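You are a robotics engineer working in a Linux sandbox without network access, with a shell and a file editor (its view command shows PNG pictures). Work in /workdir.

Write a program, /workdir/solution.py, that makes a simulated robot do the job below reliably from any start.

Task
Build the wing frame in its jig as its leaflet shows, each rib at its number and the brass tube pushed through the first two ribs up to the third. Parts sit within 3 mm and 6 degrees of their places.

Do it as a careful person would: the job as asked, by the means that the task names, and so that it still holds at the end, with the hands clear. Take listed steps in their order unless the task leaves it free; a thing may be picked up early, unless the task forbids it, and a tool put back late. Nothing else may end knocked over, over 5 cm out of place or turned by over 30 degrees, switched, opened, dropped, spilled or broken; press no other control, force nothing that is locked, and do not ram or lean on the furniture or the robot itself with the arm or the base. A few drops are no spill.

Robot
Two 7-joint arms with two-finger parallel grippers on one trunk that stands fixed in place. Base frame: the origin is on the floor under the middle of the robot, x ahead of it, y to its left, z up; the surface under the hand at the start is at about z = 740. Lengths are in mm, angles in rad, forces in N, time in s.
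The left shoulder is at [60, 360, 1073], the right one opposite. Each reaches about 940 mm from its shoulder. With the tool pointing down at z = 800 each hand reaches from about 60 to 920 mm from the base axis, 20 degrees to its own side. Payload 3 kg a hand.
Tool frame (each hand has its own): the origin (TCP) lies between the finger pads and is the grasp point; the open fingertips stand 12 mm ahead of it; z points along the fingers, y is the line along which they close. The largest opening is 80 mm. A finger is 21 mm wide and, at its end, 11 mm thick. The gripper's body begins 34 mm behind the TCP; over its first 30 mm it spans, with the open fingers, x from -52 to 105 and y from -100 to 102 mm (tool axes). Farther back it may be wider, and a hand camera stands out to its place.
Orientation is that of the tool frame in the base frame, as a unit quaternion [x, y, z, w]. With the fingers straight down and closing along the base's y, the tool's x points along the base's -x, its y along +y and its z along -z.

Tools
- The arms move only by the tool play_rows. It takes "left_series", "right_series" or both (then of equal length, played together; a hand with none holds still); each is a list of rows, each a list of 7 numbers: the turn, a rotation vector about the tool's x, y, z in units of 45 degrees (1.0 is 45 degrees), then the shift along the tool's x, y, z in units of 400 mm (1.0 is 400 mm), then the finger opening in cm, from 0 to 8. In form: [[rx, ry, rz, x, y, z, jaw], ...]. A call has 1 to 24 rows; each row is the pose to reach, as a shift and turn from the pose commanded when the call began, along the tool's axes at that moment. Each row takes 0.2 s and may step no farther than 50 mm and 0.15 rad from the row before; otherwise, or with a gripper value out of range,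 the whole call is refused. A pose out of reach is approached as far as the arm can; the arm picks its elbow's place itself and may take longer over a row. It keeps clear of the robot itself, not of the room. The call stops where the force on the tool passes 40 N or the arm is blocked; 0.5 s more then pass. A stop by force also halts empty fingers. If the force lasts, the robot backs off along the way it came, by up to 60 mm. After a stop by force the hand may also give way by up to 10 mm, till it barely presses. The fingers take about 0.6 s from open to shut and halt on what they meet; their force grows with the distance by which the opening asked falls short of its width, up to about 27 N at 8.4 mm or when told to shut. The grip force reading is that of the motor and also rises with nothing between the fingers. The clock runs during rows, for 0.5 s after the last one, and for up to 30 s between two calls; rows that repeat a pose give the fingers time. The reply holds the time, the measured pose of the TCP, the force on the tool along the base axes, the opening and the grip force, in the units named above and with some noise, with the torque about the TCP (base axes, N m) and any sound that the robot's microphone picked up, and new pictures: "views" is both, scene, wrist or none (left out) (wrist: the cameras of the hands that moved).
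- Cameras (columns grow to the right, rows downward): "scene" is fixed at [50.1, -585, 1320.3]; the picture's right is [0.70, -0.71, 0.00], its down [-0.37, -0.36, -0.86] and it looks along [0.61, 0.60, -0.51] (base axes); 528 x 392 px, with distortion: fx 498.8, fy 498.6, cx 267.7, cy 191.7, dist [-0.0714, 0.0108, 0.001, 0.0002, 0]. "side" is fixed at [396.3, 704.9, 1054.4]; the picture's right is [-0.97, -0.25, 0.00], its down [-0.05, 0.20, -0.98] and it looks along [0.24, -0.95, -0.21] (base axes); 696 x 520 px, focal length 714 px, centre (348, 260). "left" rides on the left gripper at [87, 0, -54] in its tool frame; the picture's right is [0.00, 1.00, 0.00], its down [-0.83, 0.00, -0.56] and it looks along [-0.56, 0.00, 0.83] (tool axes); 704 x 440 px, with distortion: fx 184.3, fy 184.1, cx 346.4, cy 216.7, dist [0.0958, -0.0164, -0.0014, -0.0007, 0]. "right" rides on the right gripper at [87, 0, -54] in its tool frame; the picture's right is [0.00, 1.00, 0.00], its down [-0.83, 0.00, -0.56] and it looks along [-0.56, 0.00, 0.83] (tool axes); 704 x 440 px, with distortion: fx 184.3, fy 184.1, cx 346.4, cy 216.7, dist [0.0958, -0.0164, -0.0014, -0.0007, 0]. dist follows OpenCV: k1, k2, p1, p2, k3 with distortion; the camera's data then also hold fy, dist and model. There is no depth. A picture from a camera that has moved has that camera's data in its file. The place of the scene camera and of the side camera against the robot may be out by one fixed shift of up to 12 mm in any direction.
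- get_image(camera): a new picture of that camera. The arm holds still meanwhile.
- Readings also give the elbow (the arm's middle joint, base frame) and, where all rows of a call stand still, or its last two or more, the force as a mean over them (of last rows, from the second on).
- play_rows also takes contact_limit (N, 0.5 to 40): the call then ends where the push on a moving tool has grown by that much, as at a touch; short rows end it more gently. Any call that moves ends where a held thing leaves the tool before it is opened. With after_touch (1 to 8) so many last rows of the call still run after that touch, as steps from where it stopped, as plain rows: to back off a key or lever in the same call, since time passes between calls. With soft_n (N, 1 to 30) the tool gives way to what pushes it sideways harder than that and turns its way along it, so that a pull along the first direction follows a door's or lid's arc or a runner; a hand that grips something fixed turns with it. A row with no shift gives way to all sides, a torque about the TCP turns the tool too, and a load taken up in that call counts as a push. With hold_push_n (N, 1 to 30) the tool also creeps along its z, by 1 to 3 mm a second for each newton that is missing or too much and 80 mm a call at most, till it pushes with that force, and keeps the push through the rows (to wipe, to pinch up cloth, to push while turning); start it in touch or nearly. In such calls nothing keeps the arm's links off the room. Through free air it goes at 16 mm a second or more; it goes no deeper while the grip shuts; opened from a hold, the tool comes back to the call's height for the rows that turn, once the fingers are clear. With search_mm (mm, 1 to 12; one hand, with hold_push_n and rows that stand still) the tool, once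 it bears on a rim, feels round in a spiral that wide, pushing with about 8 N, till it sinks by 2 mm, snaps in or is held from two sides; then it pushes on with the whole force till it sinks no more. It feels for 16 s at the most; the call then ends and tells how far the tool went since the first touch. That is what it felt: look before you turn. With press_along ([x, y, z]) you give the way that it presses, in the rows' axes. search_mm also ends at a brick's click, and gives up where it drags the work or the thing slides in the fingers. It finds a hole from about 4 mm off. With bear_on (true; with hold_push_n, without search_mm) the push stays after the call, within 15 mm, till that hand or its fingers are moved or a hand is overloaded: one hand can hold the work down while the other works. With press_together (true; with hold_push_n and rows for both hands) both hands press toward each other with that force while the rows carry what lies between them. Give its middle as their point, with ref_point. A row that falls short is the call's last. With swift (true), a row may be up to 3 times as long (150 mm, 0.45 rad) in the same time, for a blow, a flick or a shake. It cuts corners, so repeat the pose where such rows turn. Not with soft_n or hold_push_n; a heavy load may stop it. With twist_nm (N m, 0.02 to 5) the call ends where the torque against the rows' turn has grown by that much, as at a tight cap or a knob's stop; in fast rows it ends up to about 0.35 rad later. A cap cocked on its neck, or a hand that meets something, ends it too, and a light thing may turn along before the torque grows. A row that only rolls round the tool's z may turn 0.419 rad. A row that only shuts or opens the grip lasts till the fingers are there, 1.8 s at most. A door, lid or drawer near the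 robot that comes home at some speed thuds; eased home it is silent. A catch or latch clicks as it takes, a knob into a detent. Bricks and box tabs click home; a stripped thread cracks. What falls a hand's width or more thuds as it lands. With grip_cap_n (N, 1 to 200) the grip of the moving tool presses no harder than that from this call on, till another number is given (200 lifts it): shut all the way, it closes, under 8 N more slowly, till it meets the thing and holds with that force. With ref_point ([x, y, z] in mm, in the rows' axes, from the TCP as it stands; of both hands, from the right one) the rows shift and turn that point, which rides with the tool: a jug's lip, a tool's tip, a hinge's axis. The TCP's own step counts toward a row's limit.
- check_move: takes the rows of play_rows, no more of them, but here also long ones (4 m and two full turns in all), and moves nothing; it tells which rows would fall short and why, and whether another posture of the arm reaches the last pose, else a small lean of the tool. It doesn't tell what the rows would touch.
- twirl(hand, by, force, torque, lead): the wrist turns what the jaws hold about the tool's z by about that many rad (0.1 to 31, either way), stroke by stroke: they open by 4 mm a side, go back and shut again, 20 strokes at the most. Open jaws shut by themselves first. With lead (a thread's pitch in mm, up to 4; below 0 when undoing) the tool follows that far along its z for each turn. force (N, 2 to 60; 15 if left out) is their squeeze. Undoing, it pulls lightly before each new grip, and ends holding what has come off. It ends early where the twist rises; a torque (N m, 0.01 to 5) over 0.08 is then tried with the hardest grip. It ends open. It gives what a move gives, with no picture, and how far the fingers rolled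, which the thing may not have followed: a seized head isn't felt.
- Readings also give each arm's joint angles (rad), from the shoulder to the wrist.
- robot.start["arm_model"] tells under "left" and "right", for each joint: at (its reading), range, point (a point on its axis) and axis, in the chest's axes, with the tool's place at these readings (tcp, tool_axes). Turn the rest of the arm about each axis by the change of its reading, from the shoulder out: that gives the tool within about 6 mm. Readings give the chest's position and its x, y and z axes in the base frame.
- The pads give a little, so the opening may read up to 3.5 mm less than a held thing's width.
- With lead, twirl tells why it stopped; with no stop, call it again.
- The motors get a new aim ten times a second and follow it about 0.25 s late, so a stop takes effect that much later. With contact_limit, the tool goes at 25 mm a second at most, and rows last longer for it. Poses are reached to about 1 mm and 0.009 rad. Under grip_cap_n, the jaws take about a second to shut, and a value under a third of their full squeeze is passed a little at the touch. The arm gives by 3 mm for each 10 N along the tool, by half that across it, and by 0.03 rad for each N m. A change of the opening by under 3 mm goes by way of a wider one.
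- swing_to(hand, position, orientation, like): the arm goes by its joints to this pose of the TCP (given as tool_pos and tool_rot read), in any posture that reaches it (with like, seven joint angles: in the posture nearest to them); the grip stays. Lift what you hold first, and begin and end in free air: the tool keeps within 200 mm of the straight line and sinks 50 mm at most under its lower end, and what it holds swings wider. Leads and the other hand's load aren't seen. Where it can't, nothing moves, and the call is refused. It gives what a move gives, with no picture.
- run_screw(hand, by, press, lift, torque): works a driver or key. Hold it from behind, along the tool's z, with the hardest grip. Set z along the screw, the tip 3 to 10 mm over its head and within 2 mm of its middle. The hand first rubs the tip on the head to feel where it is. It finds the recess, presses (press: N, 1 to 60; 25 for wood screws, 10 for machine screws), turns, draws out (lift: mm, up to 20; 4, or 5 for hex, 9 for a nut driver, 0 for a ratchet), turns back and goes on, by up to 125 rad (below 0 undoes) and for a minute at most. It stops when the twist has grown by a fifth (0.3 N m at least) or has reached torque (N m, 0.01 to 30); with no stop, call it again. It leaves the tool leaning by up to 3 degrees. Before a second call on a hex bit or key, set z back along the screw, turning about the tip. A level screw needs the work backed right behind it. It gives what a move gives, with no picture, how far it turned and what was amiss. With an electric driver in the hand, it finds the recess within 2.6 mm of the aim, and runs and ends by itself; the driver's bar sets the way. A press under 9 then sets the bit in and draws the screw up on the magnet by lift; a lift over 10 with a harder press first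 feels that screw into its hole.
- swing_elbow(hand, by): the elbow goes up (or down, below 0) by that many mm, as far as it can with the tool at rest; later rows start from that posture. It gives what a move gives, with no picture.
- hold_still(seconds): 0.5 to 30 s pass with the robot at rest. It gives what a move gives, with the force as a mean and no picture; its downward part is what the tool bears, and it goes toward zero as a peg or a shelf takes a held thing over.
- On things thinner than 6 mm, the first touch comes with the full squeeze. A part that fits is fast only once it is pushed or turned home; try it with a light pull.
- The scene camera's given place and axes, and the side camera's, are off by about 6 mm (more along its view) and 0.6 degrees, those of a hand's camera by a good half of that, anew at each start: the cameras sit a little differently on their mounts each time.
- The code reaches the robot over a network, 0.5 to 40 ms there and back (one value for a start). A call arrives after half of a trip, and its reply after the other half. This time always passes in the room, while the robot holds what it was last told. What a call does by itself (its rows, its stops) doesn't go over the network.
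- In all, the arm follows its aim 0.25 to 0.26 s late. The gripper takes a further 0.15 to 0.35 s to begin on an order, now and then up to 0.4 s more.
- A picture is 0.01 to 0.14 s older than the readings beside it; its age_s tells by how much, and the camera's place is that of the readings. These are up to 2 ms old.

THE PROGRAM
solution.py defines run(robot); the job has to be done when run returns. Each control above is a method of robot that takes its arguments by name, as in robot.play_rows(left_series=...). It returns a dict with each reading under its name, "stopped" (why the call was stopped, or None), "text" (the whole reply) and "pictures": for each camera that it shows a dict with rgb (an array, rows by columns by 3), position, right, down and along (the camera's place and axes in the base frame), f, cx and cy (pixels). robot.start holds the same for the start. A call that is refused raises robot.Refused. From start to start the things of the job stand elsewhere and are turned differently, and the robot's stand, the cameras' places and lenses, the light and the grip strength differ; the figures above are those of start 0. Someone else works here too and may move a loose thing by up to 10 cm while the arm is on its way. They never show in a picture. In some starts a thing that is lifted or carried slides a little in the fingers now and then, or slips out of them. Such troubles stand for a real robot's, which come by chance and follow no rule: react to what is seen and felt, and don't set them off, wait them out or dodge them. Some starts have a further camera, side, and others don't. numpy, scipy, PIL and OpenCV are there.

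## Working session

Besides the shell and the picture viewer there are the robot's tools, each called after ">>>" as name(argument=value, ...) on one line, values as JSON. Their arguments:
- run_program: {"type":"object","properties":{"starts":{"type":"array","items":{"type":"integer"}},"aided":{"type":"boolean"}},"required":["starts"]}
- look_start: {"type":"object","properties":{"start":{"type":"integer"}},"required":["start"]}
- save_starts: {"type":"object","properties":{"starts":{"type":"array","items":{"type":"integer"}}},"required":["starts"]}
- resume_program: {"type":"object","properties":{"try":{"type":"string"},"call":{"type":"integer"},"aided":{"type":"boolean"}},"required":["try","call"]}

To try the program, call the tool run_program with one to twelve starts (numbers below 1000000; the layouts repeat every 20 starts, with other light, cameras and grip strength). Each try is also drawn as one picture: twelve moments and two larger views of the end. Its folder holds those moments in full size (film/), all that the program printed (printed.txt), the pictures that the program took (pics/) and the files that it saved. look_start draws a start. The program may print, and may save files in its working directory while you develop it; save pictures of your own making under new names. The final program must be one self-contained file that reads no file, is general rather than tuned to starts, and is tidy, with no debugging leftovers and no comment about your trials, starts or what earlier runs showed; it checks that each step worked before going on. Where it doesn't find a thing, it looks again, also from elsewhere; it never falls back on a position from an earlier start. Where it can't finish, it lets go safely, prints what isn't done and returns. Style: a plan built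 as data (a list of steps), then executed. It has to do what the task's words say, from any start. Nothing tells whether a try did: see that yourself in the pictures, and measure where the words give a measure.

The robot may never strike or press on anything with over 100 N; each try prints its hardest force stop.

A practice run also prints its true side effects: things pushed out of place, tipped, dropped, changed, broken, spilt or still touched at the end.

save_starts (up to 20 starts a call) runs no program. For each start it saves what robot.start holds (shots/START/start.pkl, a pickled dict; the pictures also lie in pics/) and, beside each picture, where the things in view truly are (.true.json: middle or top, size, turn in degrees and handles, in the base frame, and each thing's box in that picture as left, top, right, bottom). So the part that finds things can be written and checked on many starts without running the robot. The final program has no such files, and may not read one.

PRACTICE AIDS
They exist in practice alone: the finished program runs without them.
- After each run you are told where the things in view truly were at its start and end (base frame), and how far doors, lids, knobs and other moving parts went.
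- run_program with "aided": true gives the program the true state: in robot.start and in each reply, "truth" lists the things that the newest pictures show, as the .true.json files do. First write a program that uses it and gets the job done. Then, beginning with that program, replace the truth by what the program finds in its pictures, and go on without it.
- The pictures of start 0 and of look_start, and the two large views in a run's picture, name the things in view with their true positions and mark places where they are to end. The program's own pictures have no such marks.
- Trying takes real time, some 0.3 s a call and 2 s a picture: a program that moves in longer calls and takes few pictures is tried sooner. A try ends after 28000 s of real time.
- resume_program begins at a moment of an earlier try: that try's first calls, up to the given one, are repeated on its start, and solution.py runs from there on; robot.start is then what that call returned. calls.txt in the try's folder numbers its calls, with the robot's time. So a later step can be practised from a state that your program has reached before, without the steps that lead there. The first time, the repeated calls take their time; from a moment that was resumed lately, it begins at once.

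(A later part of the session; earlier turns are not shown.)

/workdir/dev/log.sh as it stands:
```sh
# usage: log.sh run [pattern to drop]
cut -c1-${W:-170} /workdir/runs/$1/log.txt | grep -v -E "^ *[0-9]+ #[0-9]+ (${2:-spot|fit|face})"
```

>>> run_program(starts=[200,202,203,205,207,209,211,212,214,218], aided=true)

```text
start 200: the program ran to its end; ended at 1971 s after 1192 calls; force stops 0; side effects: none; picture: runs/049_start200/film.png
truly, at the start (base frame, mm): wing jig middle [575.0, -191.0, 763.0], turned -83.0 degrees; first rib middle [638.0, 94.0, 762.0], turned -6.0 degrees; second rib middle [733.0, 83.0, 762.0], turned -6.0 degrees; third rib middle [574.0, 97.0, 762.0], turned -6.0 degrees; fourth rib middle [669.0, 85.0, 762.0], turned -6.0 degrees; fifth rib middle [542.0, 96.0, 762.0], turned -6.0 degrees; sixth rib middle [701.0, 78.0, 762.0], turned -6.0 degrees; seventh rib middle [605.0, 86.0, 762.0], turned -6.0 degrees; spruce spar middle [750.0, -170.0, 761.0], turned -90.0 degrees; spruce spar middle [773.0, -170.0, 761.0], turned -90.0 degrees; balsa leading edge middle [796.0, -170.0, 763.0], turned -90.0 degrees; balsa trailing edge middle [823.0, -170.0, 761.0], turned -90.0 degrees; brass joiner tube middle [727.0, -170.0, 762.0], turned -90.0 degrees; balsa tip block middle [796.0, 156.0, 750.0], turned 8.0 degrees; rib holder middle [637.0, 80.0, 749.0], turned -6.0 degrees; brass nose weight middle [530.0, -470.0, 752.0], turned -90.0 degrees
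truly, at the end (base frame, mm): wing jig middle [575.0, -191.0, 763.0], turned -83.0 degrees; first rib middle [553.0, -33.0, 777.0], turned -83.0 degrees; second rib middle [555.0, -77.0, 777.0], turned -84.0 degrees; third rib middle [558.0, -120.0, 777.0], turned -83.0 degrees; fourth rib middle [561.0, -165.0, 777.0], turned -83.0 degrees; fifth rib middle [564.0, -208.0, 777.0], turned -83.0 degrees; sixth rib middle [568.0, -252.0, 777.0], turned -83.0 degrees; seventh rib middle [571.0, -296.0, 777.0], turned -83.0 degrees; spruce spar middle [539.0, -179.0, 784.0], turned -83.0 degrees; spruce spar middle [539.0, -178.0, 770.0], turned -83.0 degrees; balsa leading edge middle [505.0, -182.0, 772.0], turned -81.0 degrees; balsa trailing edge middle [624.0, -169.0, 770.0], turned -91.0 degrees; brass joiner tube middle [549.0, -69.0, 775.0], turned -84.0 degrees; balsa tip block middle [579.0, -337.0, 777.0], turned -83.0 degrees; green outer wing middle [530.0, -613.0, 763.0], turned -90.0 degrees; blue canopy middle [659.0, -545.0, 751.0], turned -90.0 degrees
truly, parts that move: brown mailer lid turns from 90 (shut) to 0 (open) degrees: -0 at the start, -0 to -0 on the way, -0 at the end; brown mailer tuck flap turns from 90 (shut) to 0 (open) degrees: -0 at the start, -0 to -0 on the way, -0 at the end; brown mailer right lid wing turns from 90 (shut) to 0 (open) degrees: 0 at the start, 0 to 0 on the way, 0 at the end
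RESULT set the tip block on its pins True
RESULT lay the lower spar True
RESULT lay the leading edge True
RESULT lay the trailing edge True
RESULT stand rib 1 at its number True
RESULT stand rib 2 at its number True
stand rib 3 at its number: the rib 3 was not found
RESULT stand rib 3 at its number True
RESULT stand rib 4 at its number True
stand rib 5 at its number: the rib 5 is not where it was
RESULT stand rib 5 at its number True
RESULT stand rib 6 at its number True
RESULT stand rib 7 at its number True
RESULT lay the upper spar True
feed the tube through ribs 1 and 2: the tube was not found
RESULT feed the tube through ribs 1 and 2 True
RESULT push the tube up to rib 3 True
RESULT check the whole frame True

start 202: the program ran to its end; ended at 1918 s after 1220 calls; force stops 0; side effects: none; picture: runs/049_start202/film.png
truly, at the start (base frame, mm): wing jig middle [539.0, -220.0, 763.0], turned -90.0 degrees; first rib middle [542.0, 94.0, 762.0], turned -15.0 degrees; second rib middle [634.0, 66.0, 762.0], turned -15.0 degrees; third rib middle [479.0, 107.0, 762.0], turned -15.0 degrees; fourth rib middle [571.0, 79.0, 762.0], turned -15.0 degrees; fifth rib middle [447.0, 112.0, 762.0], turned -15.0 degrees; sixth rib middle [601.0, 67.0, 762.0], turned -15.0 degrees; seventh rib middle [508.0, 91.0, 762.0], turned -15.0 degrees; spruce spar middle [700.0, -220.0, 761.0], turned -90.0 degrees; spruce spar middle [723.0, -220.0, 761.0], turned -90.0 degrees; balsa leading edge middle [746.0, -220.0, 763.0], turned -90.0 degrees; balsa trailing edge middle [773.0, -220.0, 761.0], turned -90.0 degrees; brass joiner tube middle [677.0, -220.0, 762.0], turned -90.0 degrees; balsa tip block middle [721.0, 40.0, 750.0], turned -15.0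 degrees; yellow flight battery middle [555.0, -520.0, 752.0], turned -86.0 degrees; brass nose weight middle [480.0, -520.0, 752.0], turned -90.0 degrees
truly, at the end (base frame, mm): wing jig middle [539.0, -220.0, 763.0], turned -90.0 degrees; first rib middle [535.0, -60.0, 777.0], turned -90.0 degrees; second rib middle [534.0, -104.0, 777.0], turned -90.0 degrees; third rib middle [531.0, -148.0, 777.0], turned -90.0 degrees; fourth rib middle [530.0, -192.0, 777.0], turned -90.0 degrees; fifth rib middle [528.0, -236.0, 777.0], turned -90.0 degrees; sixth rib middle [526.0, -280.0, 777.0], turned -90.0 degrees; seventh rib middle [524.0, -324.0, 777.0], turned -90.0 degrees; spruce spar middle [506.0, -203.0, 784.0], turned -90.0 degrees; spruce spar middle [505.0, -203.0, 770.0], turned -90.0 degrees; balsa leading edge middle [471.0, -202.0, 772.0], turned -87.0 degrees; balsa trailing edge middle [591.0, -203.0, 770.0], turned -98.0 degrees; brass joiner tube middle [527.0, -96.0, 775.0], turned -90.0 degrees; balsa tip block middle [526.0, -366.0, 777.0], turned -90.0 degrees; blue canopy middle [609.0, -595.0, 751.0], turned -90.0 degrees; yellow flight battery middle [555.0, -520.0, 752.0], turned -86.0 degrees
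truly, parts that move: brown mailer tuck flap turns from 90 (shut) to 0 (open) degrees: -0 at the start, -0 to -0 on the way, -0 at the end; brown mailer lid turns from 90 (shut) to 0 (open) degrees: -0 at the start, -0 to -0 on the way, -0 at the end; brown mailer right lid wing turns from 90 (shut) to 0 (open) degrees: 0 at the start, 0 to 0 on the way, 0 at the end
RESULT set the tip block on its pins True
RESULT lay the lower spar True
RESULT lay the leading edge True
RESULT lay the trailing edge True
RESULT stand rib 1 at its number True
RESULT stand rib 2 at its number True
stand rib 3 at its number: the rib 3 was not found
RESULT stand rib 3 at its number True
RESULT stand rib 4 at its number True
RESULT stand rib 5 at its number True
RESULT stand rib 6 at its number True
RESULT stand rib 7 at its number True
RESULT lay the upper spar True
feed the tube through ribs 1 and 2: the tube was not found
RESULT feed the tube through ribs 1 and 2 True
RESULT push the tube up to rib 3 True
RESULT check the whole frame True

start 203: the program ran to its end; ended at 1286 s after 758 calls; force stops 0; side effects: none; picture: runs/049_start203/film.png
truly, at the start (base frame, mm): wing jig middle [639.0, -120.0, 763.0], turned -90.0 degrees; first rib middle [646.0, 198.0, 762.0], turned -10.0 degrees; second rib middle [740.0, 179.0, 762.0], turned -10.0 degrees; third rib middle [582.0, 206.0, 762.0], turned -10.0 degrees; fourth rib middle [676.0, 187.0, 762.0], turned -10.0 degrees; fifth rib middle [550.0, 208.0, 762.0], turned -10.0 degrees; sixth rib middle [707.0, 177.0, 762.0], turned -10.0 degrees; seventh rib middle [612.0, 192.0, 762.0], turned -10.0 degrees; spruce spar middle [785.0, -109.0, 761.0], turned -90.0 degrees; spruce spar middle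 [808.0, -109.0, 761.0], turned -90.0 degrees; balsa leading edge middle [831.0, -109.0, 763.0], turned -90.0 degrees; balsa trailing edge middle [858.0, -109.0, 761.0], turned -90.0 degrees; brass joiner tube middle [762.0, -108.0, 762.0], turned -90.0 degrees; balsa tip block middle [809.0, 211.0, 750.0], turned 21.0 degrees; red outer wing middle [580.0, -877.0, 763.0], turned -90.0 degrees; red wing's holder middle [580.0, -865.0, 749.0], turned -90.0 degrees
truly, at the end (base frame, mm): wing jig middle [639.0, -120.0, 763.0], turned -90.0 degrees; first rib middle [636.0, 40.0, 777.0], turned -90.0 degrees; second rib middle [633.0, -4.0, 777.0], turned -91.0 degrees; third rib middle [638.0, -20.0, 769.0], turned 179.0 degrees; fourth rib middle [676.0, 187.0, 762.0], turned -10.0 degrees; fifth rib middle [550.0, 208.0, 762.0], turned -10.0 degrees; sixth rib middle [707.0, 177.0, 762.0], turned -10.0 degrees; seventh rib middle [612.0, 192.0, 762.0], turned -10.0 degrees; spruce spar middle [776.0, -108.0, 761.0], turned -90.0 degrees; spruce spar middle [605.0, -103.0, 770.0], turned -90.0 degrees; balsa leading edge middle [571.0, -102.0, 772.0], turned -87.0 degrees; balsa trailing edge middle [690.0, -105.0, 770.0], turned -98.0 degrees; brass joiner tube middle [762.0, -108.0, 762.0], turned -90.0 degrees; balsa tip block middle [626.0, -266.0, 777.0], turned -91.0 degrees; green outer wing middle [580.0, -563.0, 763.0], turned -90.0 degrees; green wing's holder middle [580.0, -575.0, 749.0], turned -90.0 degrees
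truly, parts that move: brown mailer right lid wing turns from 90 (shut) to 0 (open) degrees: 0 at the start, 0 to 0 on the way, 0 at the end; brown mailer right back ear turns from 90 (shut) to 0 (open) degrees: 0 at the start, 0 to 0 on the way, 0 at the end
RESULT set the tip block on its pins True
RESULT lay the lower spar True
RESULT lay the leading edge True
RESULT lay the trailing edge True
RESULT stand rib 1 at its number True
RESULT stand rib 2 at its number True
stand rib 3 at its number: the rib 3 was not found
stand rib 3 at its number: the fingers missed the rib 3
stand rib 3 at its number: there is no room to grip the rib 3
stand rib 3 at its number: there is no room to grip the rib 3
RESULT stand rib 3 at its number False

start 205: the program ran to its end; ended at 1194 s after 657 calls; force stops 0; side effects: none; picture: runs/049_start205/film.png
truly, at the start (base frame, mm): wing jig middle [589.0, -120.0, 763.0], turned -90.0 degrees; first rib middle [618.0, 172.0, 762.0], turned -1.0 degrees; second rib middle [714.0, 168.0, 762.0], turned -1.0 degrees; third rib middle [554.0, 170.0, 762.0], turned -1.0 degrees; fourth rib middle [650.0, 166.0, 762.0], turned -1.0 degrees; fifth rib middle [522.0, 166.0, 762.0], turned -1.0 degrees; sixth rib middle [682.0, 161.0, 762.0], turned -1.0 degrees; seventh rib middle [586.0, 161.0, 762.0], turned -1.0 degrees; spruce spar middle [744.0, -133.0, 761.0], turned -88.0 degrees; spruce spar middle [767.0, -132.0, 761.0], turned -88.0 degrees; balsa leading edge middle [790.0, -132.0, 763.0], turned -88.0 degrees; balsa trailing edge middle [817.0, -130.0, 761.0], turned -88.0 degrees; brass joiner tube middle [721.0, -134.0, 762.0], turned -88.0 degrees; balsa tip block middle [788.0, 216.0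, 750.0], turned -2.0 degrees; rib holder middle [618.0, 157.0, 749.0], turned -1.0 degrees; yellow flight battery middle [605.0, -420.0, 752.0], turned -86.0 degrees
truly, at the end (base frame, mm): wing jig middle [589.0, -120.0, 763.0], turned -90.0 degrees; first rib middle [585.0, 40.0, 777.0], turned -90.0 degrees; second rib middle [583.0, -4.0, 777.0], turned -90.0 degrees; third rib middle [547.0, 83.0, 742.0], turned 14.0 degrees; fourth rib middle [650.0, 166.0, 762.0], turned -1.0 degrees; fifth rib middle [522.0, 166.0, 762.0], turned -1.0 degrees; sixth rib middle [682.0, 161.0, 762.0], turned -1.0 degrees; seventh rib middle [586.0, 161.0, 762.0], turned -1.0 degrees; spruce spar middle [736.0, -133.0, 761.0], turned -88.0 degrees; spruce spar middle [555.0, -103.0, 770.0], turned -90.0 degrees; balsa leading edge middle [521.0, -102.0, 772.0], turned -87.0 degrees; balsa trailing edge middle [640.0, -105.0, 770.0], turned -98.0 degrees; brass joiner tube middle [721.0, -134.0, 762.0], turned -88.0 degrees; balsa tip block middle [575.0, -265.0, 777.0], turned -91.0 degrees; green outer wing middle [530.0, -563.0, 763.0], turned -90.0 degrees; brown mailer right lid wing middle [585.0, 540.0, 741.0], turned to 0.0 degrees (shut 90.0, open 0.0)
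truly, parts that move: brown mailer right lid wing turns from 90 (shut) to 0 (open) degrees: 0 at the start, 0 to 0 on the way, 0 at the end; brown mailer lid turns from 90 (shut) to 0 (open) degrees: -0 at the start, -0 to -0 on the way, -0 at the end
RESULT set the tip block on its pins True
RESULT lay the lower spar True
RESULT lay the leading edge True
RESULT lay the trailing edge True
RESULT stand rib 1 at its number True
RESULT stand rib 2 at its number True
stand rib 3 at its number: the rib 3 was not found
stand rib 3 at its number: there is no room to grip the rib 3
stand rib 3 at its number: there is no room to grip the rib 3
stand rib 3 at its number: there is no room to grip the rib 3
RESULT stand rib 3 at its number False

start 207: the program ran to its end; ended at 1391 s after 767 calls; force stops 0; side effects: none; picture: runs/049_start207/film.png
truly, at the start (base frame, mm): wing jig middle [589.0, -170.0, 763.0], turned -90.0 degrees; first rib middle [608.0, 145.0, 762.0], turned -18.0 degrees; second rib middle [699.0, 114.0, 762.0], turned -18.0 degrees; third rib middle [546.0, 160.0, 762.0], turned -18.0 degrees; fourth rib middle [637.0, 129.0, 762.0], turned -18.0 degrees; fifth rib middle [514.0, 166.0, 762.0], turned -18.0 degrees; sixth rib middle [666.0, 116.0, 762.0], turned -18.0 degrees; seventh rib middle [574.0, 143.0, 762.0], turned -18.0 degrees; spruce spar middle [741.0, -180.0, 761.0], turned -88.0 degrees; spruce spar middle [764.0, -179.0, 761.0], turned -88.0 degrees; balsa leading edge middle [787.0, -178.0, 763.0], turned -88.0 degrees; balsa trailing edge middle [814.0, -177.0, 761.0], turned -88.0 degrees; brass joiner tube middle [718.0, -181.0, 762.0], turned -88.0 degrees; balsa tip block middle [765.0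, 101.0, 750.0], turned 9.0 degrees; brass nose weight middle [530.0, -470.0, 752.0], turned -90.0 degrees; rib holder middle [604.0, 130.0, 749.0], turned -18.0 degrees
truly, at the end (base frame, mm): wing jig middle [589.0, -170.0, 763.0], turned -90.0 degrees; first rib middle [584.0, -10.0, 777.0], turned -90.0 degrees; second rib middle [583.0, -53.0, 777.0], turned -90.0 degrees; third rib middle [480.0, 38.0, 742.0], turned -85.0 degrees; fourth rib middle [636.0, 130.0, 762.0], turned -18.0 degrees; fifth rib middle [513.0, 166.0, 762.0], turned -18.0 degrees; sixth rib middle [665.0, 116.0, 762.0], turned -18.0 degrees; seventh rib middle [573.0, 143.0, 762.0], turned -18.0 degrees; spruce spar middle [732.0, -180.0, 761.0], turned -88.0 degrees; spruce spar middle [555.0, -153.0, 770.0], turned -90.0 degrees; balsa leading edge middle [521.0, -152.0, 772.0], turned -87.0 degrees; balsa trailing edge middle [640.0, -155.0, 770.0], turned -98.0 degrees; brass joiner tube middle [718.0, -181.0, 762.0], turned -88.0 degrees; balsa tip block middle [575.0, -315.0, 777.0], turned -91.0 degrees; green outer wing middle [530.0, -613.0, 763.0], turned -90.0 degrees; blue canopy middle [659.0, -545.0, 751.0], turned -90.0 degrees
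truly, parts that move: brown mailer lid turns from 90 (shut) to 0 (open) degrees: -0 at the start, -0 to -0 on the way, -0 at the end; brown mailer tuck flap turns from 90 (shut) to 0 (open) degrees: -0 at the start, -0 to -0 on the way, -0 at the end
RESULT set the tip block on its pins True
RESULT lay the lower spar True
RESULT lay the leading edge True
RESULT lay the trailing edge True
RESULT stand rib 1 at its number True
RESULT stand rib 2 at its number True
stand rib 3 at its number: the rib 3 was not found
stand rib 3 at its number: the fingers met something beside the rib 3
stand rib 3 at its number: the fingers missed the rib 3
stand rib 3 at its number: the fingers missed the rib 3
RESULT stand rib 3 at its number False

start 209: the program ran to its end; ended at 2215 s after 1242 calls; force stops 0; side effects: none; picture: runs/049_start209/film.png
truly, at the start (base frame, mm): wing jig middle [589.0, -220.0, 763.0], turned -90.0 degrees; first rib middle [589.0, 89.0, 762.0], turned 15.0 degrees; second rib middle [683.0, 113.0, 762.0], turned 15.0 degrees; third rib middle [529.0, 68.0, 762.0], turned 15.0 degrees; fourth rib middle [622.0, 92.0, 762.0], turned 15.0 degrees; fifth rib middle [499.0, 56.0, 762.0], turned 15.0 degrees; sixth rib middle [654.0, 97.0, 762.0], turned 15.0 degrees; seventh rib middle [562.0, 69.0, 762.0], turned 15.0 degrees; spruce spar middle [750.0, -220.0, 761.0], turned -90.0 degrees; spruce spar middle [773.0, -220.0, 761.0], turned -90.0 degrees; balsa leading edge middle [796.0, -220.0, 763.0], turned -90.0 degrees; balsa trailing edge middle [823.0, -220.0, 761.0], turned -90.0 degrees; brass joiner tube middle [727.0, -220.0, 762.0], turned -90.0 degrees; balsa tip block middle [780.0, 89.0, 750.0],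 turned 21.0 degrees; yellow flight battery middle [605.0, -520.0, 752.0], turned -86.0 degrees; brass nose weight middle [530.0, -520.0, 752.0], turned -90.0 degrees
truly, at the end (base frame, mm): wing jig middle [589.0, -220.0, 763.0], turned -90.0 degrees; first rib middle [585.0, -60.0, 777.0], turned -90.0 degrees; second rib middle [584.0, -104.0, 777.0], turned -91.0 degrees; third rib middle [582.0, -148.0, 777.0], turned -90.0 degrees; fourth rib middle [580.0, -192.0, 777.0], turned -90.0 degrees; fifth rib middle [578.0, -236.0, 777.0], turned -90.0 degrees; sixth rib middle [576.0, -280.0, 777.0], turned -90.0 degrees; seventh rib middle [574.0, -324.0, 777.0], turned -90.0 degrees; spruce spar middle [556.0, -204.0, 784.0], turned -90.0 degrees; spruce spar middle [555.0, -203.0, 770.0], turned -90.0 degrees; balsa leading edge middle [521.0, -202.0, 772.0], turned -87.0 degrees; balsa trailing edge middle [641.0, -203.0, 770.0], turned -98.0 degrees; brass joiner tube middle [578.0, -96.0, 775.0], turned 90.0 degrees; balsa tip block middle [576.0, -366.0, 777.0], turned -89.0 degrees; yellow flight battery middle [605.0, -520.0, 752.0], turned -86.0 degrees; blue canopy middle [659.0, -595.0, 751.0], turned -90.0 degrees
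truly, parts that move: brown mailer lid turns from 90 (shut) to 0 (open) degrees: -0 at the start, -0 to -0 on the way, -0 at the end; brown mailer tuck flap turns from 90 (shut) to 0 (open) degrees: -0 at the start, -0 to -0 on the way, -0 at the end; brown mailer right back ear turns from 90 (shut) to 0 (open) degrees: 0 at the start, 0 to 0 on the way, 0 at the end; brown mailer right lid wing turns from 90 (shut) to 0 (open) degrees: 0 at the start, 0 to 0 on the way, 0 at the end; brown mailer back wall turns from 90 (shut) to 0 (open) degrees: -0 at the start, -0 to -0 on the way, -0 at the end
set the tip block on its pins: the tip block could not be set down
standing clear: the left hand stopped in row 24 (left hand): the held thing left the tool; the commanded pose is now the measured one
RESULT set the tip block on its pins True
RESULT lay the lower spar True
RESULT lay the leading edge True
RESULT lay the trailing edge True
RESULT stand rib 1 at its number True
RESULT stand rib 2 at its number True
stand rib 3 at its number: the rib 3 was not found
RESULT stand rib 3 at its number True
RESULT stand rib 4 at its number True
RESULT stand rib 5 at its number True
RESULT stand rib 6 at its number True
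RESULT stand rib 7 at its number True
RESULT lay the upper spar True
feed the tube through ribs 1 and 2: the tube was not found
feed the tube through ribs 1 and 2: the tube was not found
RESULT feed the tube through ribs 1 and 2 True
RESULT push the tube up to rib 3 True
RESULT check the whole frame True

start 211: the program ran to its end; ended at 1370 s after 755 calls; force stops 0; side effects: none; picture: runs/049_start211/film.png
truly, at the start (base frame, mm): wing jig middle [589.0, -220.0, 763.0], turned -90.0 degrees; first rib middle [603.0, 102.0, 762.0], turned -21.0 degrees; second rib middle [692.0, 66.0, 762.0], turned -21.0 degrees; third rib middle [542.0, 122.0, 762.0], turned -21.0 degrees; fourth rib middle [631.0, 85.0, 762.0], turned -21.0 degrees; fifth rib middle [511.0, 130.0, 762.0], turned -21.0 degrees; sixth rib middle [660.0, 70.0, 762.0], turned -21.0 degrees; seventh rib middle [569.0, 103.0, 762.0], turned -21.0 degrees; spruce spar middle [736.0, -217.0, 761.0], turned -89.0 degrees; spruce spar middle [759.0, -216.0, 761.0], turned -89.0 degrees; balsa leading edge middle [782.0, -216.0, 763.0], turned -89.0 degrees; balsa trailing edge middle [809.0, -216.0, 761.0], turned -89.0 degrees; brass joiner tube middle [713.0, -217.0, 762.0], turned -89.0 degrees; balsa tip block middle [769.0, 108.0, 750.0], turned -17.0 degrees; rib holder middle [598.0, 88.0, 749.0], turned -21.0 degrees; red spares carton middle [635.0, 313.0, 748.0], turned -95.0 degrees
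truly, at the end (base frame, mm): wing jig middle [589.0, -220.0, 763.0], turned -90.0 degrees; first rib middle [585.0, -59.0, 777.0], turned -90.0 degrees; second rib middle [583.0, -104.0, 777.0], turned -90.0 degrees; third rib middle [565.0, 0.0, 742.0], turned -26.0 degrees; fourth rib middle [631.0, 85.0, 762.0], turned -21.0 degrees; fifth rib middle [511.0, 130.0, 762.0], turned -21.0 degrees; sixth rib middle [659.0, 70.0, 762.0], turned -21.0 degrees; seventh rib middle [569.0, 103.0, 762.0], turned -21.0 degrees; spruce spar middle [728.0, -217.0, 761.0], turned -89.0 degrees; spruce spar middle [555.0, -203.0, 770.0], turned -90.0 degrees; balsa leading edge middle [521.0, -202.0, 772.0], turned -87.0 degrees; balsa trailing edge middle [640.0, -205.0, 770.0], turned -98.0 degrees; brass joiner tube middle [713.0, -217.0, 762.0], turned -89.0 degrees; balsa tip block middle [575.0, -365.0, 777.0], turned -91.0 degrees; yellow flight battery middle [605.0, -520.0, 752.0], turned -86.0 degrees; brown mailer lid middle [584.0, 543.0, 741.0], turned to -0.0 degrees (shut 90.0, open 0.0)
truly, parts that move: brown mailer lid turns from 90 (shut) to 0 (open) degrees: -0 at the start, -0 to -0 on the way, -0 at the end; brown mailer tuck flap turns from 90 (shut) to 0 (open) degrees: -0 at the start, -0 to -0 on the way, -0 at the end
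RESULT set the tip block on its pins True
RESULT lay the lower spar True
RESULT lay the leading edge True
RESULT lay the trailing edge True
RESULT stand rib 1 at its number True
RESULT stand rib 2 at its number True
stand rib 3 at its number: the rib 3 was not found
stand rib 3 at its number: the fingers met something beside the rib 3
stand rib 3 at its number: the fingers met something beside the rib 3
stand rib 3 at its number: the fingers met something beside the rib 3
RESULT stand rib 3 at its number False

start 212: the program ran to its end; ended at 1680 s after 918 calls; force stops 0; side effects: none; picture: runs/049_start212/film.png
truly, at the start (base frame, mm): wing jig middle [639.0, -220.0, 763.0], turned -90.0 degrees; first rib middle [673.0, 95.0, 762.0], turned -16.0 degrees; second rib middle [765.0, 67.0, 762.0], turned -16.0 degrees; third rib middle [611.0, 109.0, 762.0], turned -16.0 degrees; fourth rib middle [703.0, 81.0, 762.0], turned -16.0 degrees; fifth rib middle [579.0, 114.0, 762.0], turned -16.0 degrees; sixth rib middle [732.0, 68.0, 762.0], turned -16.0 degrees; seventh rib middle [639.0, 92.0, 762.0], turned -16.0 degrees; spruce spar middle [788.0, -203.0, 761.0], turned -92.0 degrees; spruce spar middle [811.0, -203.0, 761.0], turned -92.0 degrees; balsa leading edge middle [834.0, -204.0, 763.0], turned -92.0 degrees; balsa trailing edge middle [861.0, -205.0, 761.0], turned -92.0 degrees; brass joiner tube middle [765.0, -202.0, 762.0], turned -92.0 degrees; balsa tip block middle [852.0, 85.0, 750.0], turned -3.0 degrees; blue spares carton middle [610.0, 317.0, 748.0], turned -84.0 degrees; red spares carton middle [685.0, 313.0, 748.0], turned -95.0 degrees
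truly, at the end (base frame, mm): wing jig middle [639.0, -220.0, 763.0], turned -90.0 degrees; first rib middle [634.0, -60.0, 777.0], turned -90.0 degrees; second rib middle [632.0, -104.0, 777.0], turned -90.0 degrees; third rib middle [599.0, -7.0, 742.0], turned 7.0 degrees; fourth rib middle [702.0, 81.0, 762.0], turned -16.0 degrees; fifth rib middle [578.0, 114.0, 762.0], turned -16.0 degrees; sixth rib middle [731.0, 69.0, 762.0], turned -16.0 degrees; seventh rib middle [638.0, 93.0, 762.0], turned -16.0 degrees; spruce spar middle [779.0, -202.0, 761.0], turned -91.0 degrees; spruce spar middle [605.0, -203.0, 770.0], turned -90.0 degrees; balsa leading edge middle [571.0, -203.0, 772.0], turned -87.0 degrees; balsa trailing edge middle [690.0, -205.0, 770.0], turned -98.0 degrees; brass joiner tube middle [765.0, -202.0, 762.0], turned -92.0 degrees; balsa tip block middle [626.0, -366.0, 777.0], turned -91.0 degrees; brass nose weight middle [580.0, -520.0, 752.0], turned -90.0 degrees; yellow flight battery middle [655.0, -520.0, 752.0], turned -86.0 degrees
truly, parts that move: brown mailer lid turns from 90 (shut) to 0 (open) degrees: -0 at the start, -0 to -0 on the way, -0 at the end; brown mailer back wall turns from 90 (shut) to 0 (open) degrees: -0 at the start, -0 to -0 on the way, -0 at the end
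set the tip block on its pins: the left hand stopped in row 10 (left hand): the held thing left the tool; the commanded pose is now the measured one
RESULT set the tip block on its pins True
RESULT lay the lower spar True
RESULT lay the leading edge True
RESULT lay the trailing edge True
RESULT stand rib 1 at its number True
RESULT stand rib 2 at its number True
stand rib 3 at its number: the rib 3 was not found
stand rib 3 at its number: the rib 3 cannot be made out in the hand
stand rib 3 at its number: the fingers missed the rib 3
stand rib 3 at its number: the fingers missed the rib 3
RESULT stand rib 3 at its number False

start 214: the program ran to its end; ended at 2069 s after 1262 calls; force stops 0; side effects: none; picture: runs/049_start214/film.png
truly, at the start (base frame, mm): wing jig middle [639.0, -120.0, 763.0], turned -90.0 degrees; first rib middle [639.0, 204.0, 762.0], turned 20.0 degrees; second rib middle [730.0, 235.0, 762.0], turned 20.0 degrees; third rib middle [580.0, 179.0, 762.0], turned 20.0 degrees; fourth rib middle [671.0, 209.0, 762.0], turned 20.0 degrees; fifth rib middle [551.0, 164.0, 762.0], turned 20.0 degrees; sixth rib middle [702.0, 216.0, 762.0], turned 20.0 degrees; seventh rib middle [612.0, 182.0, 762.0], turned 20.0 degrees; spruce spar middle [797.0, -122.0, 761.0], turned -91.0 degrees; spruce spar middle [820.0, -123.0, 761.0], turned -91.0 degrees; balsa leading edge middle [843.0, -123.0, 763.0], turned -91.0 degrees; balsa trailing edge middle [870.0, -123.0, 761.0], turned -91.0 degrees; brass joiner tube middle [774.0, -122.0, 762.0], turned -91.0 degrees; balsa tip block middle [830.0, 137.0, 750.0], turned 13.0 degrees; brass nose weight middle [580.0, -420.0, 752.0], turned -90.0 degrees; yellow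 flight battery middle [655.0, -420.0, 752.0], turned -86.0 degrees
truly, at the end (base frame, mm): wing jig middle [639.0, -120.0, 763.0], turned -90.0 degrees; first rib middle [636.0, 40.0, 777.0], turned -90.0 degrees; second rib middle [633.0, -4.0, 777.0], turned -90.0 degrees; third rib middle [631.0, -48.0, 777.0], turned -90.0 degrees; fourth rib middle [629.0, -92.0, 777.0], turned -90.0 degrees; fifth rib middle [627.0, -136.0, 777.0], turned -90.0 degrees; sixth rib middle [625.0, -180.0, 777.0], turned -90.0 degrees; seventh rib middle [623.0, -224.0, 777.0], turned -90.0 degrees; spruce spar middle [605.0, -104.0, 784.0], turned -90.0 degrees; spruce spar middle [605.0, -103.0, 770.0], turned -90.0 degrees; balsa leading edge middle [570.0, -103.0, 771.0], turned -87.0 degrees; balsa trailing edge middle [690.0, -103.0, 770.0], turned -98.0 degrees; brass joiner tube middle [719.0, -38.0, 758.0], turned -91.0 degrees; balsa tip block middle [626.0, -266.0, 777.0], turned -90.0 degrees; green outer wing middle [580.0, -563.0, 763.0], turned -90.0 degrees; green wing's holder middle [580.0, -575.0, 749.0], turned -90.0 degrees
truly, parts that move: brown mailer right lid wing turns from 90 (shut) to 0 (open) degrees: 0 at the start, 0 to 0 on the way, 0 at the end; brown mailer right back ear turns from 90 (shut) to 0 (open) degrees: 0 at the start, 0 to 0 on the way, 0 at the end
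RESULT set the tip block on its pins True
RESULT lay the lower spar True
RESULT lay the leading edge True
RESULT lay the trailing edge True
RESULT stand rib 1 at its number True
RESULT stand rib 2 at its number True
stand rib 3 at its number: the rib 3 was not found
RESULT stand rib 3 at its number True
RESULT stand rib 4 at its number True
RESULT stand rib 5 at its number True
RESULT stand rib 6 at its number True
RESULT stand rib 7 at its number True
RESULT lay the upper spar True
feed the tube through ribs 1 and 2: the tube was not found
feed the tube through ribs 1 and 2: there is no room to grip the tube
feed the tube through ribs 1 and 2: there is no room to grip the tube
feed the tube through ribs 1 and 2: there is no room to grip the tube
RESULT feed the tube through ribs 1 and 2 False

start 218: the program ran to its end; ended at 2403 s after 1479 calls; force stops 0; side effects: none; picture: runs/049_start218/film.png
truly, at the start (base frame, mm): wing jig middle [539.0, -120.0, 763.0], turned -90.0 degrees; first rib middle [564.0, 189.0, 762.0], turned -7.0 degrees; second rib middle [659.0, 175.0, 762.0], turned -7.0 degrees; third rib middle [500.0, 193.0, 762.0], turned -7.0 degrees; fourth rib middle [595.0, 179.0, 762.0], turned -7.0 degrees; fifth rib middle [468.0, 192.0, 762.0], turned -7.0 degrees; sixth rib middle [626.0, 171.0, 762.0], turned -7.0 degrees; seventh rib middle [531.0, 181.0, 762.0], turned -7.0 degrees; spruce spar middle [700.0, -120.0, 761.0], turned -90.0 degrees; spruce spar middle [723.0, -120.0, 761.0], turned -90.0 degrees; balsa leading edge middle [746.0, -120.0, 763.0], turned -90.0 degrees; balsa trailing edge middle [773.0, -120.0, 761.0], turned -90.0 degrees; brass joiner tube middle [677.0, -120.0, 762.0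], turned -90.0 degrees; balsa tip block middle [724.0, 183.0, 750.0], turned 7.0 degrees; yellow flight battery middle [555.0, -420.0, 752.0], turned -86.0 degrees; black thumb nut middle [670.0, -425.0, 745.0], turned -90.0 degrees
truly, at the end (base frame, mm): wing jig middle [539.0, -120.0, 763.0], turned -90.0 degrees; first rib middle [535.0, 40.0, 777.0], turned -90.0 degrees; second rib middle [533.0, -4.0, 777.0], turned -90.0 degrees; third rib middle [531.0, -48.0, 777.0], turned -90.0 degrees; fourth rib middle [529.0, -92.0, 777.0], turned -90.0 degrees; fifth rib middle [527.0, -136.0, 777.0], turned -90.0 degrees; sixth rib middle [525.0, -180.0, 777.0], turned -90.0 degrees; seventh rib middle [523.0, -224.0, 777.0], turned -90.0 degrees; spruce spar middle [505.0, -104.0, 784.0], turned -90.0 degrees; spruce spar middle [505.0, -103.0, 770.0], turned -90.0 degrees; balsa leading edge middle [471.0, -102.0, 772.0], turned -87.0 degrees; balsa trailing edge middle [590.0, -103.0, 770.0], turned -98.0 degrees; brass joiner tube middle [527.0, 4.0, 775.0], turned -90.0 degrees; balsa tip block middle [526.0, -266.0, 777.0], turned -90.0 degrees; grey motor pod middle [704.0, -555.0, 775.0], turned -90.0 degrees; blue fin middle [709.0, -635.0, 782.0], turned -90.0 degrees
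truly, parts that move: brown mailer right lid wing turns from 90 (shut) to 0 (open) degrees: 0 at the start, 0 to 0 on the way, 0 at the end; brown mailer tuck flap turns from 90 (shut) to 0 (open) degrees: -0 at the start, -0 to -0 on the way, -0 at the end
set the tip block on its pins: the tip block has moved
set the tip block on its pins: the right hand stopped in row 24 (right hand): the held thing left the tool; the commanded pose is now the measured one
RESULT set the tip block on its pins True
RESULT lay the lower spar True
RESULT lay the leading edge True
RESULT lay the trailing edge True
RESULT stand rib 1 at its number True
RESULT stand rib 2 at its number True
stand rib 3 at its number: the rib 3 was not found
RESULT stand rib 3 at its number True
RESULT stand rib 4 at its number True
RESULT stand rib 5 at its number True
RESULT stand rib 6 at its number True
RESULT stand rib 7 at its number True
RESULT lay the upper spar True
feed the tube through ribs 1 and 2: the tube was not found
RESULT feed the tube through ribs 1 and 2 True
RESULT push the tube up to rib 3 True
RESULT check the whole frame True
```

```bash
cd /workdir; for f in runs/0*/log.txt; do awk -v f=$f '/STEP /{s=$0; sub(/^ *[0-9]+ #[0-9]+ STEP /,"",s)} /stopped stopped.*left the tool/{print f, s}' $f; done; ls -d runs/0[2-4]* | wc -l; for r in 207 211 212 205 203; do echo == $r; W=210 sh dev/log.sh 049_start$r 'face|STATE|ribs|press |spot|fit|found|parked|drag|can_go|sightings' | awk '/DROPPED rib/{f=1} f' | head -42; done
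```

```text
runs/025_start28/log.txt push the tube through ribs 1 and 2 up to rib 3 0
runs/027_start34/log.txt set the tip block on its pins 0
runs/028_start56/log.txt stand rib 6 at its number 0
runs/030_start68/log.txt push the tube through ribs 1 and 2 up to rib 3 0
runs/030_start74/log.txt set the tip block on its pins 1
runs/030_start76/log.txt push the tube through ribs 1 and 2 up to rib 3 3
runs/035_start43/log.txt stand rib 2 at its number 1
runs/042_start14/log.txt set the tip block on its pins 1
runs/043_start102/log.txt push the tube through ribs 1 and 2 up to rib 3 0
runs/044_start119/log.txt set the tip block on its pins 0
runs/047_start121/log.txt set the tip block on its pins 0
runs/048_start132/log.txt set the tip block on its pins 0
runs/049_start209/log.txt set the tip block on its pins 0
runs/049_start212/log.txt set the tip block on its pins 0
runs/049_start218/log.txt set the tip block on its pins 1
126
== 207
1362 #556 DROPPED rib 3 [542.73 27.06 815.76 | -0.25 0.33 39.88]
1362 #556 STEP stand rib 3 at its number 0
1362 #556 SETBACK the rib 3 was not found 
1373 #562 T-moved rib 3 (546.00 160.00 762.00 -18.00 0.00) (562.00 38.00 742.00 -27.00 90.00)
1487 #594 hunted rib 3 0.99 (562.02 38.42 743.29) [538.38 23.38 742.04 | -84.24 -0.50 11.34]
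1487 #594 STEP stand rib 3 at its number 1
1506 #594 route rib 3 59.49 R MAKESHIFT [72.00 -10.20 5.25 | -90.00 0.00 180.00] w10.5 r8 o18 c49 None
1561 #604 route rib 3 59.49 R MAKESHIFT [72.00 -10.20 5.25 | -90.00 0.00 180.00] w10.5 r8 o18 c49 None
1575 #607 last look rib 3 0.93 99 [-0.57 0.80 0.03 | -0.00 -0.00 -0.45]
1587 #612 blocked [-1.00 -0.83 -2.81 | 0.01 -0.02 0.07] (0.30 -0.80 0.90)
1590 #613 SETBACK the fingers met something beside the rib 3 
1729 #647 hunted rib 3 0.97 (561.91 38.30 742.86) [538.30 23.17 743.27 | -93.30 -0.39 11.46]
1729 #647 STEP stand rib 3 at its number 2
1744 #647 route rib 3 54.28 R MAKESHIFT [62.83 -11.00 6.22 | -90.00 0.00 180.00] w12.4 r0 o17 c44 None
1794 #657 route rib 3 59.49 R MAKESHIFT [72.00 -10.20 5.25 | -90.00 0.00 180.00] w10.5 r8 o18 c49 None
1803 #660 last look rib 3 0.93 87 [-0.74 0.38 0.01 | -0.00 -0.00 -0.65]
1829 #685 gripped rib 3 0.10 10.49 (-0.67 0.42 1.93) (0.16 -0.01 2.21)
1832 #687 SETBACK the fingers missed the rib 3 
1949 #724 hunted rib 3 0.98 (561.89 37.95 743.34) [538.12 23.05 743.26 | -90.19 -0.24 10.89]
1949 #724 STEP stand rib 3 at its number 3
1955 #724 route rib 3 55.20 R MAKESHIFT [72.00 -11.00 5.25 | -90.00 0.00 180.00] w10.5 r0 o15 c45 None
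1997 #734 route rib 3 59.49 R MAKESHIFT [72.00 -10.20 5.25 | -90.00 0.00 180.00] w10.5 r8 o18 c49 None
2005 #737 last look rib 3 0.93 94 [-0.10 -0.20 -0.16 | -0.00 -0.00 -0.64]
2035 #762 gripped rib 3 0.00 10.49 (-0.30 0.62 0.59) (0.38 2.29 12.25)
2039 #764 SETBACK the fingers missed the rib 3 
2039 #764 RESULT stand rib 3 at its number False
== 211
1412 #573 DROPPED rib 3 [539.76 -26.01 816.62 | -0.08 0.14 34.55]
1412 #573 STEP stand rib 3 at its number 0
1412 #573 SETBACK the rib 3 was not found 
1421 #578 T-moved rib 3 (542.00 122.00 762.00 -21.00 0.00) (565.00 0.00 742.00 -26.00 90.00)
1567 #612 hunted rib 3 0.97 (565.15 0.62 743.49) [540.26 -12.28 744.58 | -95.39 0.30 6.28]
1567 #612 STEP stand rib 3 at its number 1
1588 #612 route rib 3 48.18 L MAKESHIFT [-1.36 -11.70 10.15 | 90.00 0.00 -0.00] w20.3 r0 o28 c38 None
1654 #622 route rib 3 56.14 L MAKESHIFT [16.98 -11.70 9.91 | 90.00 0.00 -0.00] w19.8 r8 o31 c46 None
1667 #625 last look rib 3 0.92 110 [-0.28 -1.06 0.05 | 0.00 0.00 0.31]
1684 #637 blocked [-0.76 -1.23 -5.35 | 0.26 0.17 0.10] (0.00 -1.20 0.90)
1686 #638 SETBACK the fingers met something beside the rib 3 
1826 #671 hunted rib 3 0.93 (564.38 0.41 743.33) [539.52 -12.50 741.94 | -82.85 -0.29 6.37]
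1826 #671 STEP stand rib 3 at its number 2
1837 #671 route rib 3 59.38 L MAKESHIFT [6.06 -12.61 10.05 | 90.00 -0.00 -15.00] w20.1 r8 o28 c49 None
1893 #678 route rib 3 55.22 L MAKESHIFT [7.81 -11.70 10.05 | 90.00 0.00 -0.00] w20.1 r8 o31 c45 None
1905 #681 last look rib 3 0.92 109 [-0.11 -0.51 0.03 | 0.00 0.00 0.26]
1910 #685 blocked [-0.89 0.61 -4.64 | 0.03 -0.10 0.05] (-0.20 -0.40 -0.50)
1911 #686 SETBACK the fingers met something beside the rib 3 
2022 #722 hunted rib 3 0.97 (564.66 0.52 743.08) [539.78 -12.41 742.53 | -86.93 -0.02 6.28]
2022 #722 STEP stand rib 3 at its number 3
2028 #722 route rib 3 59.81 R MAKESHIFT [53.66 -11.70 7.35 | -90.00 0.00 180.00] w14.7 r8 o26 c50 None
2090 #733 route rib 3 59.38 L MAKESHIFT [6.06 -12.61 10.05 | 90.00 -0.00 -15.00] w20.1 r8 o28 c49 None
2118 #740 last look rib 3 0.92 118 [-0.72 -0.26 -0.30 | 0.00 0.00 0.88]
2129 #752 blocked [-0.93 0.20 -6.94 | 0.04 0.05 -0.45] (0.30 0.60 0.50)
2131 #753 SETBACK the fingers met something beside the rib 3 
2131 #753 RESULT stand rib 3 at its number False
== 212
1945 #684 DROPPED rib 3 [600.21 -22.50 816.75 | 0.12 0.32 41.11]
1945 #684 STEP stand rib 3 at its number 0
1945 #684 SETBACK the rib 3 was not found 
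1954 #689 T-moved rib 3 (611.00 109.00 762.00 -16.00 0.00) (614.00 -5.00 742.00 -16.00 90.00)
2072 #719 hunted rib 3 0.99 (614.37 -4.77 743.36) [592.70 -22.59 743.13 | -89.56 -0.33 18.22]
2072 #719 STEP stand rib 3 at its number 1
2087 #719 route rib 3 52.20 R MAKESHIFT [72.00 -11.00 5.25 | -90.00 0.00 180.00] w10.5 r0 o18 c42 None
2133 #726 route rib 3 55.10 R MAKESHIFT [53.66 -11.00 7.35 | -90.00 0.00 180.00] w14.7 r8 o30 c45 None
2142 #728 last look rib 3 0.90 114 [-0.60 0.58 -0.13 | 0.00 -0.00 -0.37]
2163 #748 gripped rib 3 11.50 14.70 (-0.21 0.93 -0.32) (-0.19 2.12 0.61)
2180 #754 handover L MAKESHIFT [-25.70 0.00 10.15 | 180.00 -45.00 180.00] w4.0 r0 o0 c3 True [482.71 -14.09 955.10 | 142.08 14.28 -162.43] [557.29 14.09 964.90 | -127.92 -14.28 162.43]
2182 #755 T-held rib 3 (-14.90 -2.25 -3.07) (118.00 38.00)
2187 #758 T-held rib 3 (-14.90 -2.25 -3.07) (118.00 39.00)
2190 #760 T-held rib 3 (-14.90 -2.25 -3.07) (118.00 39.00)
2191 #760 MEASURED rib 3 0.23 [1.18 7.38 2.88 | 0.94 5.32 -3.39]
2191 #760 SETBACK the rib 3 cannot be made out in the hand 
2225 #778 lowered [0.33 -0.58 -10.52 | 0.07 0.02 0.18] (0.10 -0.20 0.90)
2240 #786 T-moved rib 3 (523.00 4.00 959.00 118.00 39.00) (599.00 -5.00 742.00 35.00 90.00)
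2363 #819 hunted rib 3 0.92 (599.14 -4.09 743.61) [577.85 -22.33 742.65 | -85.09 -0.19 19.44]
2363 #819 STEP stand rib 3 at its number 2
2377 #819 route rib 3 54.18 R MAKESHIFT [44.49 -11.00 8.13 | -90.00 0.00 180.00] w16.3 r8 o31 c44 None
2420 #826 route rib 3 56.02 R MAKESHIFT [62.83 -11.00 6.22 | -90.00 0.00 180.00] w12.4 r8 o27 c46 None
2430 #828 last look rib 3 0.94 103 [-0.71 0.80 -0.10 | -0.00 -0.00 -0.77]
2453 #849 gripped rib 3 0.00 12.43 (-0.52 0.52 1.13) (0.14 0.14 1.68)
2456 #851 SETBACK the fingers missed the rib 3 
2608 #888 hunted rib 3 0.98 (599.46 -6.22 743.55) [577.43 -23.57 742.69 | -86.64 -0.57 17.03]
2608 #888 STEP stand rib 3 at its number 3
2617 #888 route rib 3 56.02 R MAKESHIFT [62.83 -11.00 6.22 | -90.00 0.00 180.00] w12.4 r8 o27 c46 None
2675 #895 route rib 3 56.93 R MAKESHIFT [72.00 -11.00 5.25 | -90.00 0.00 180.00] w10.5 r8 o25 c47 None
2691 #897 last look rib 3 0.94 101 [0.21 0.26 -0.33 | -0.00 -0.00 -1.00]
2722 #913 gripped rib 3 0.10 10.49 (0.84 0.27 2.33) (1.08 1.11 3.26)
2727 #915 SETBACK the fingers missed the rib 3 
2727 #915 RESULT stand rib 3 at its number False
== 205
1371 #538 DROPPED rib 3 [547.99 28.76 816.22 | 0.04 -0.25 37.09]
1371 #538 STEP stand rib 3 at its number 0
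1371 #538 SETBACK the rib 3 was not found 
1381 #544 T-moved rib 3 (554.00 170.00 762.00 -1.00 0.00) (547.00 83.00 742.00 14.00 90.00)
1547 #586 hunted rib 3 0.97 (547.76 82.35 743.11) [521.08 73.71 742.43 | -86.83 -0.25 -3.24]
1547 #586 STEP stand rib 3 at its number 1
1553 #586 SETBACK there is no room to grip the rib 3 
1709 #619 hunted rib 3 0.95 (547.83 82.40 743.66) [521.16 73.81 742.27 | -83.45 -0.51 -3.25]
1709 #619 STEP stand rib 3 at its number 2
1722 #619 SETBACK there is no room to grip the rib 3 
1884 #655 hunted rib 3 0.98 (547.76 82.34 743.41) [521.07 73.74 742.45 | -85.39 -0.32 -3.31]
1884 #655 STEP stand rib 3 at its number 3
1894 #655 SETBACK there is no room to grip the rib 3 
1894 #655 RESULT stand rib 3 at its number False
== 203
1315 #600 DROPPED rib 3 [597.43 -15.40 813.49 | 0.10 -0.13 11.14]
1315 #600 STEP stand rib 3 at its number 0
1315 #600 SETBACK the rib 3 was not found 
1325 #605 T-moved rib 3 (582.00 206.00 762.00 -10.00 0.00) (630.00 -25.00 770.00 180.00 88.00)
1469 #641 hunted rib 3 0.97 (629.45 -24.72 770.46) [605.48 -11.45 776.52 | 89.12 13.75 -7.21]
1469 #641 STEP stand rib 3 at its number 1
1516 #641 route rib 3 95.91 R MAKESHIFT [-27.12 14.11 7.56 | -90.00 0.00 -15.00] w15.1 r16 o22 c86 None
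1596 #649 route rib 3 95.91 R MAKESHIFT [-27.12 14.11 7.56 | -90.00 0.00 -15.00] w15.1 r16 o22 c86 None
1615 #651 last look rib 3 0.95 87 [-0.30 0.83 0.05 | 0.00 -0.00 -0.43]
1647 #676 gripped rib 3 0.00 15.11 (-1.24 -0.48 -1.42) (-0.24 -0.24 0.05)
1653 #678 SETBACK the fingers missed the rib 3 
1667 #683 T-moved rib 3 (630.00 -25.00 770.00 180.00 88.00) (638.00 -20.00 769.00 179.00 89.00)
1809 #716 hunted rib 3 0.94 (637.59 -19.70 768.95) [612.75 -7.93 774.54 | 89.85 12.40 -3.69]
1809 #716 STEP stand rib 3 at its number 2
1859 #716 SETBACK there is no room to grip the rib 3 
1992 #756 hunted rib 3 0.95 (637.52 -19.63 769.12) [612.64 -7.86 774.57 | 89.02 12.40 -3.68]
1992 #756 STEP stand rib 3 at its number 3
2026 #756 SETBACK there is no room to grip the rib 3 
2026 #756 RESULT stand rib 3 at its number False
```

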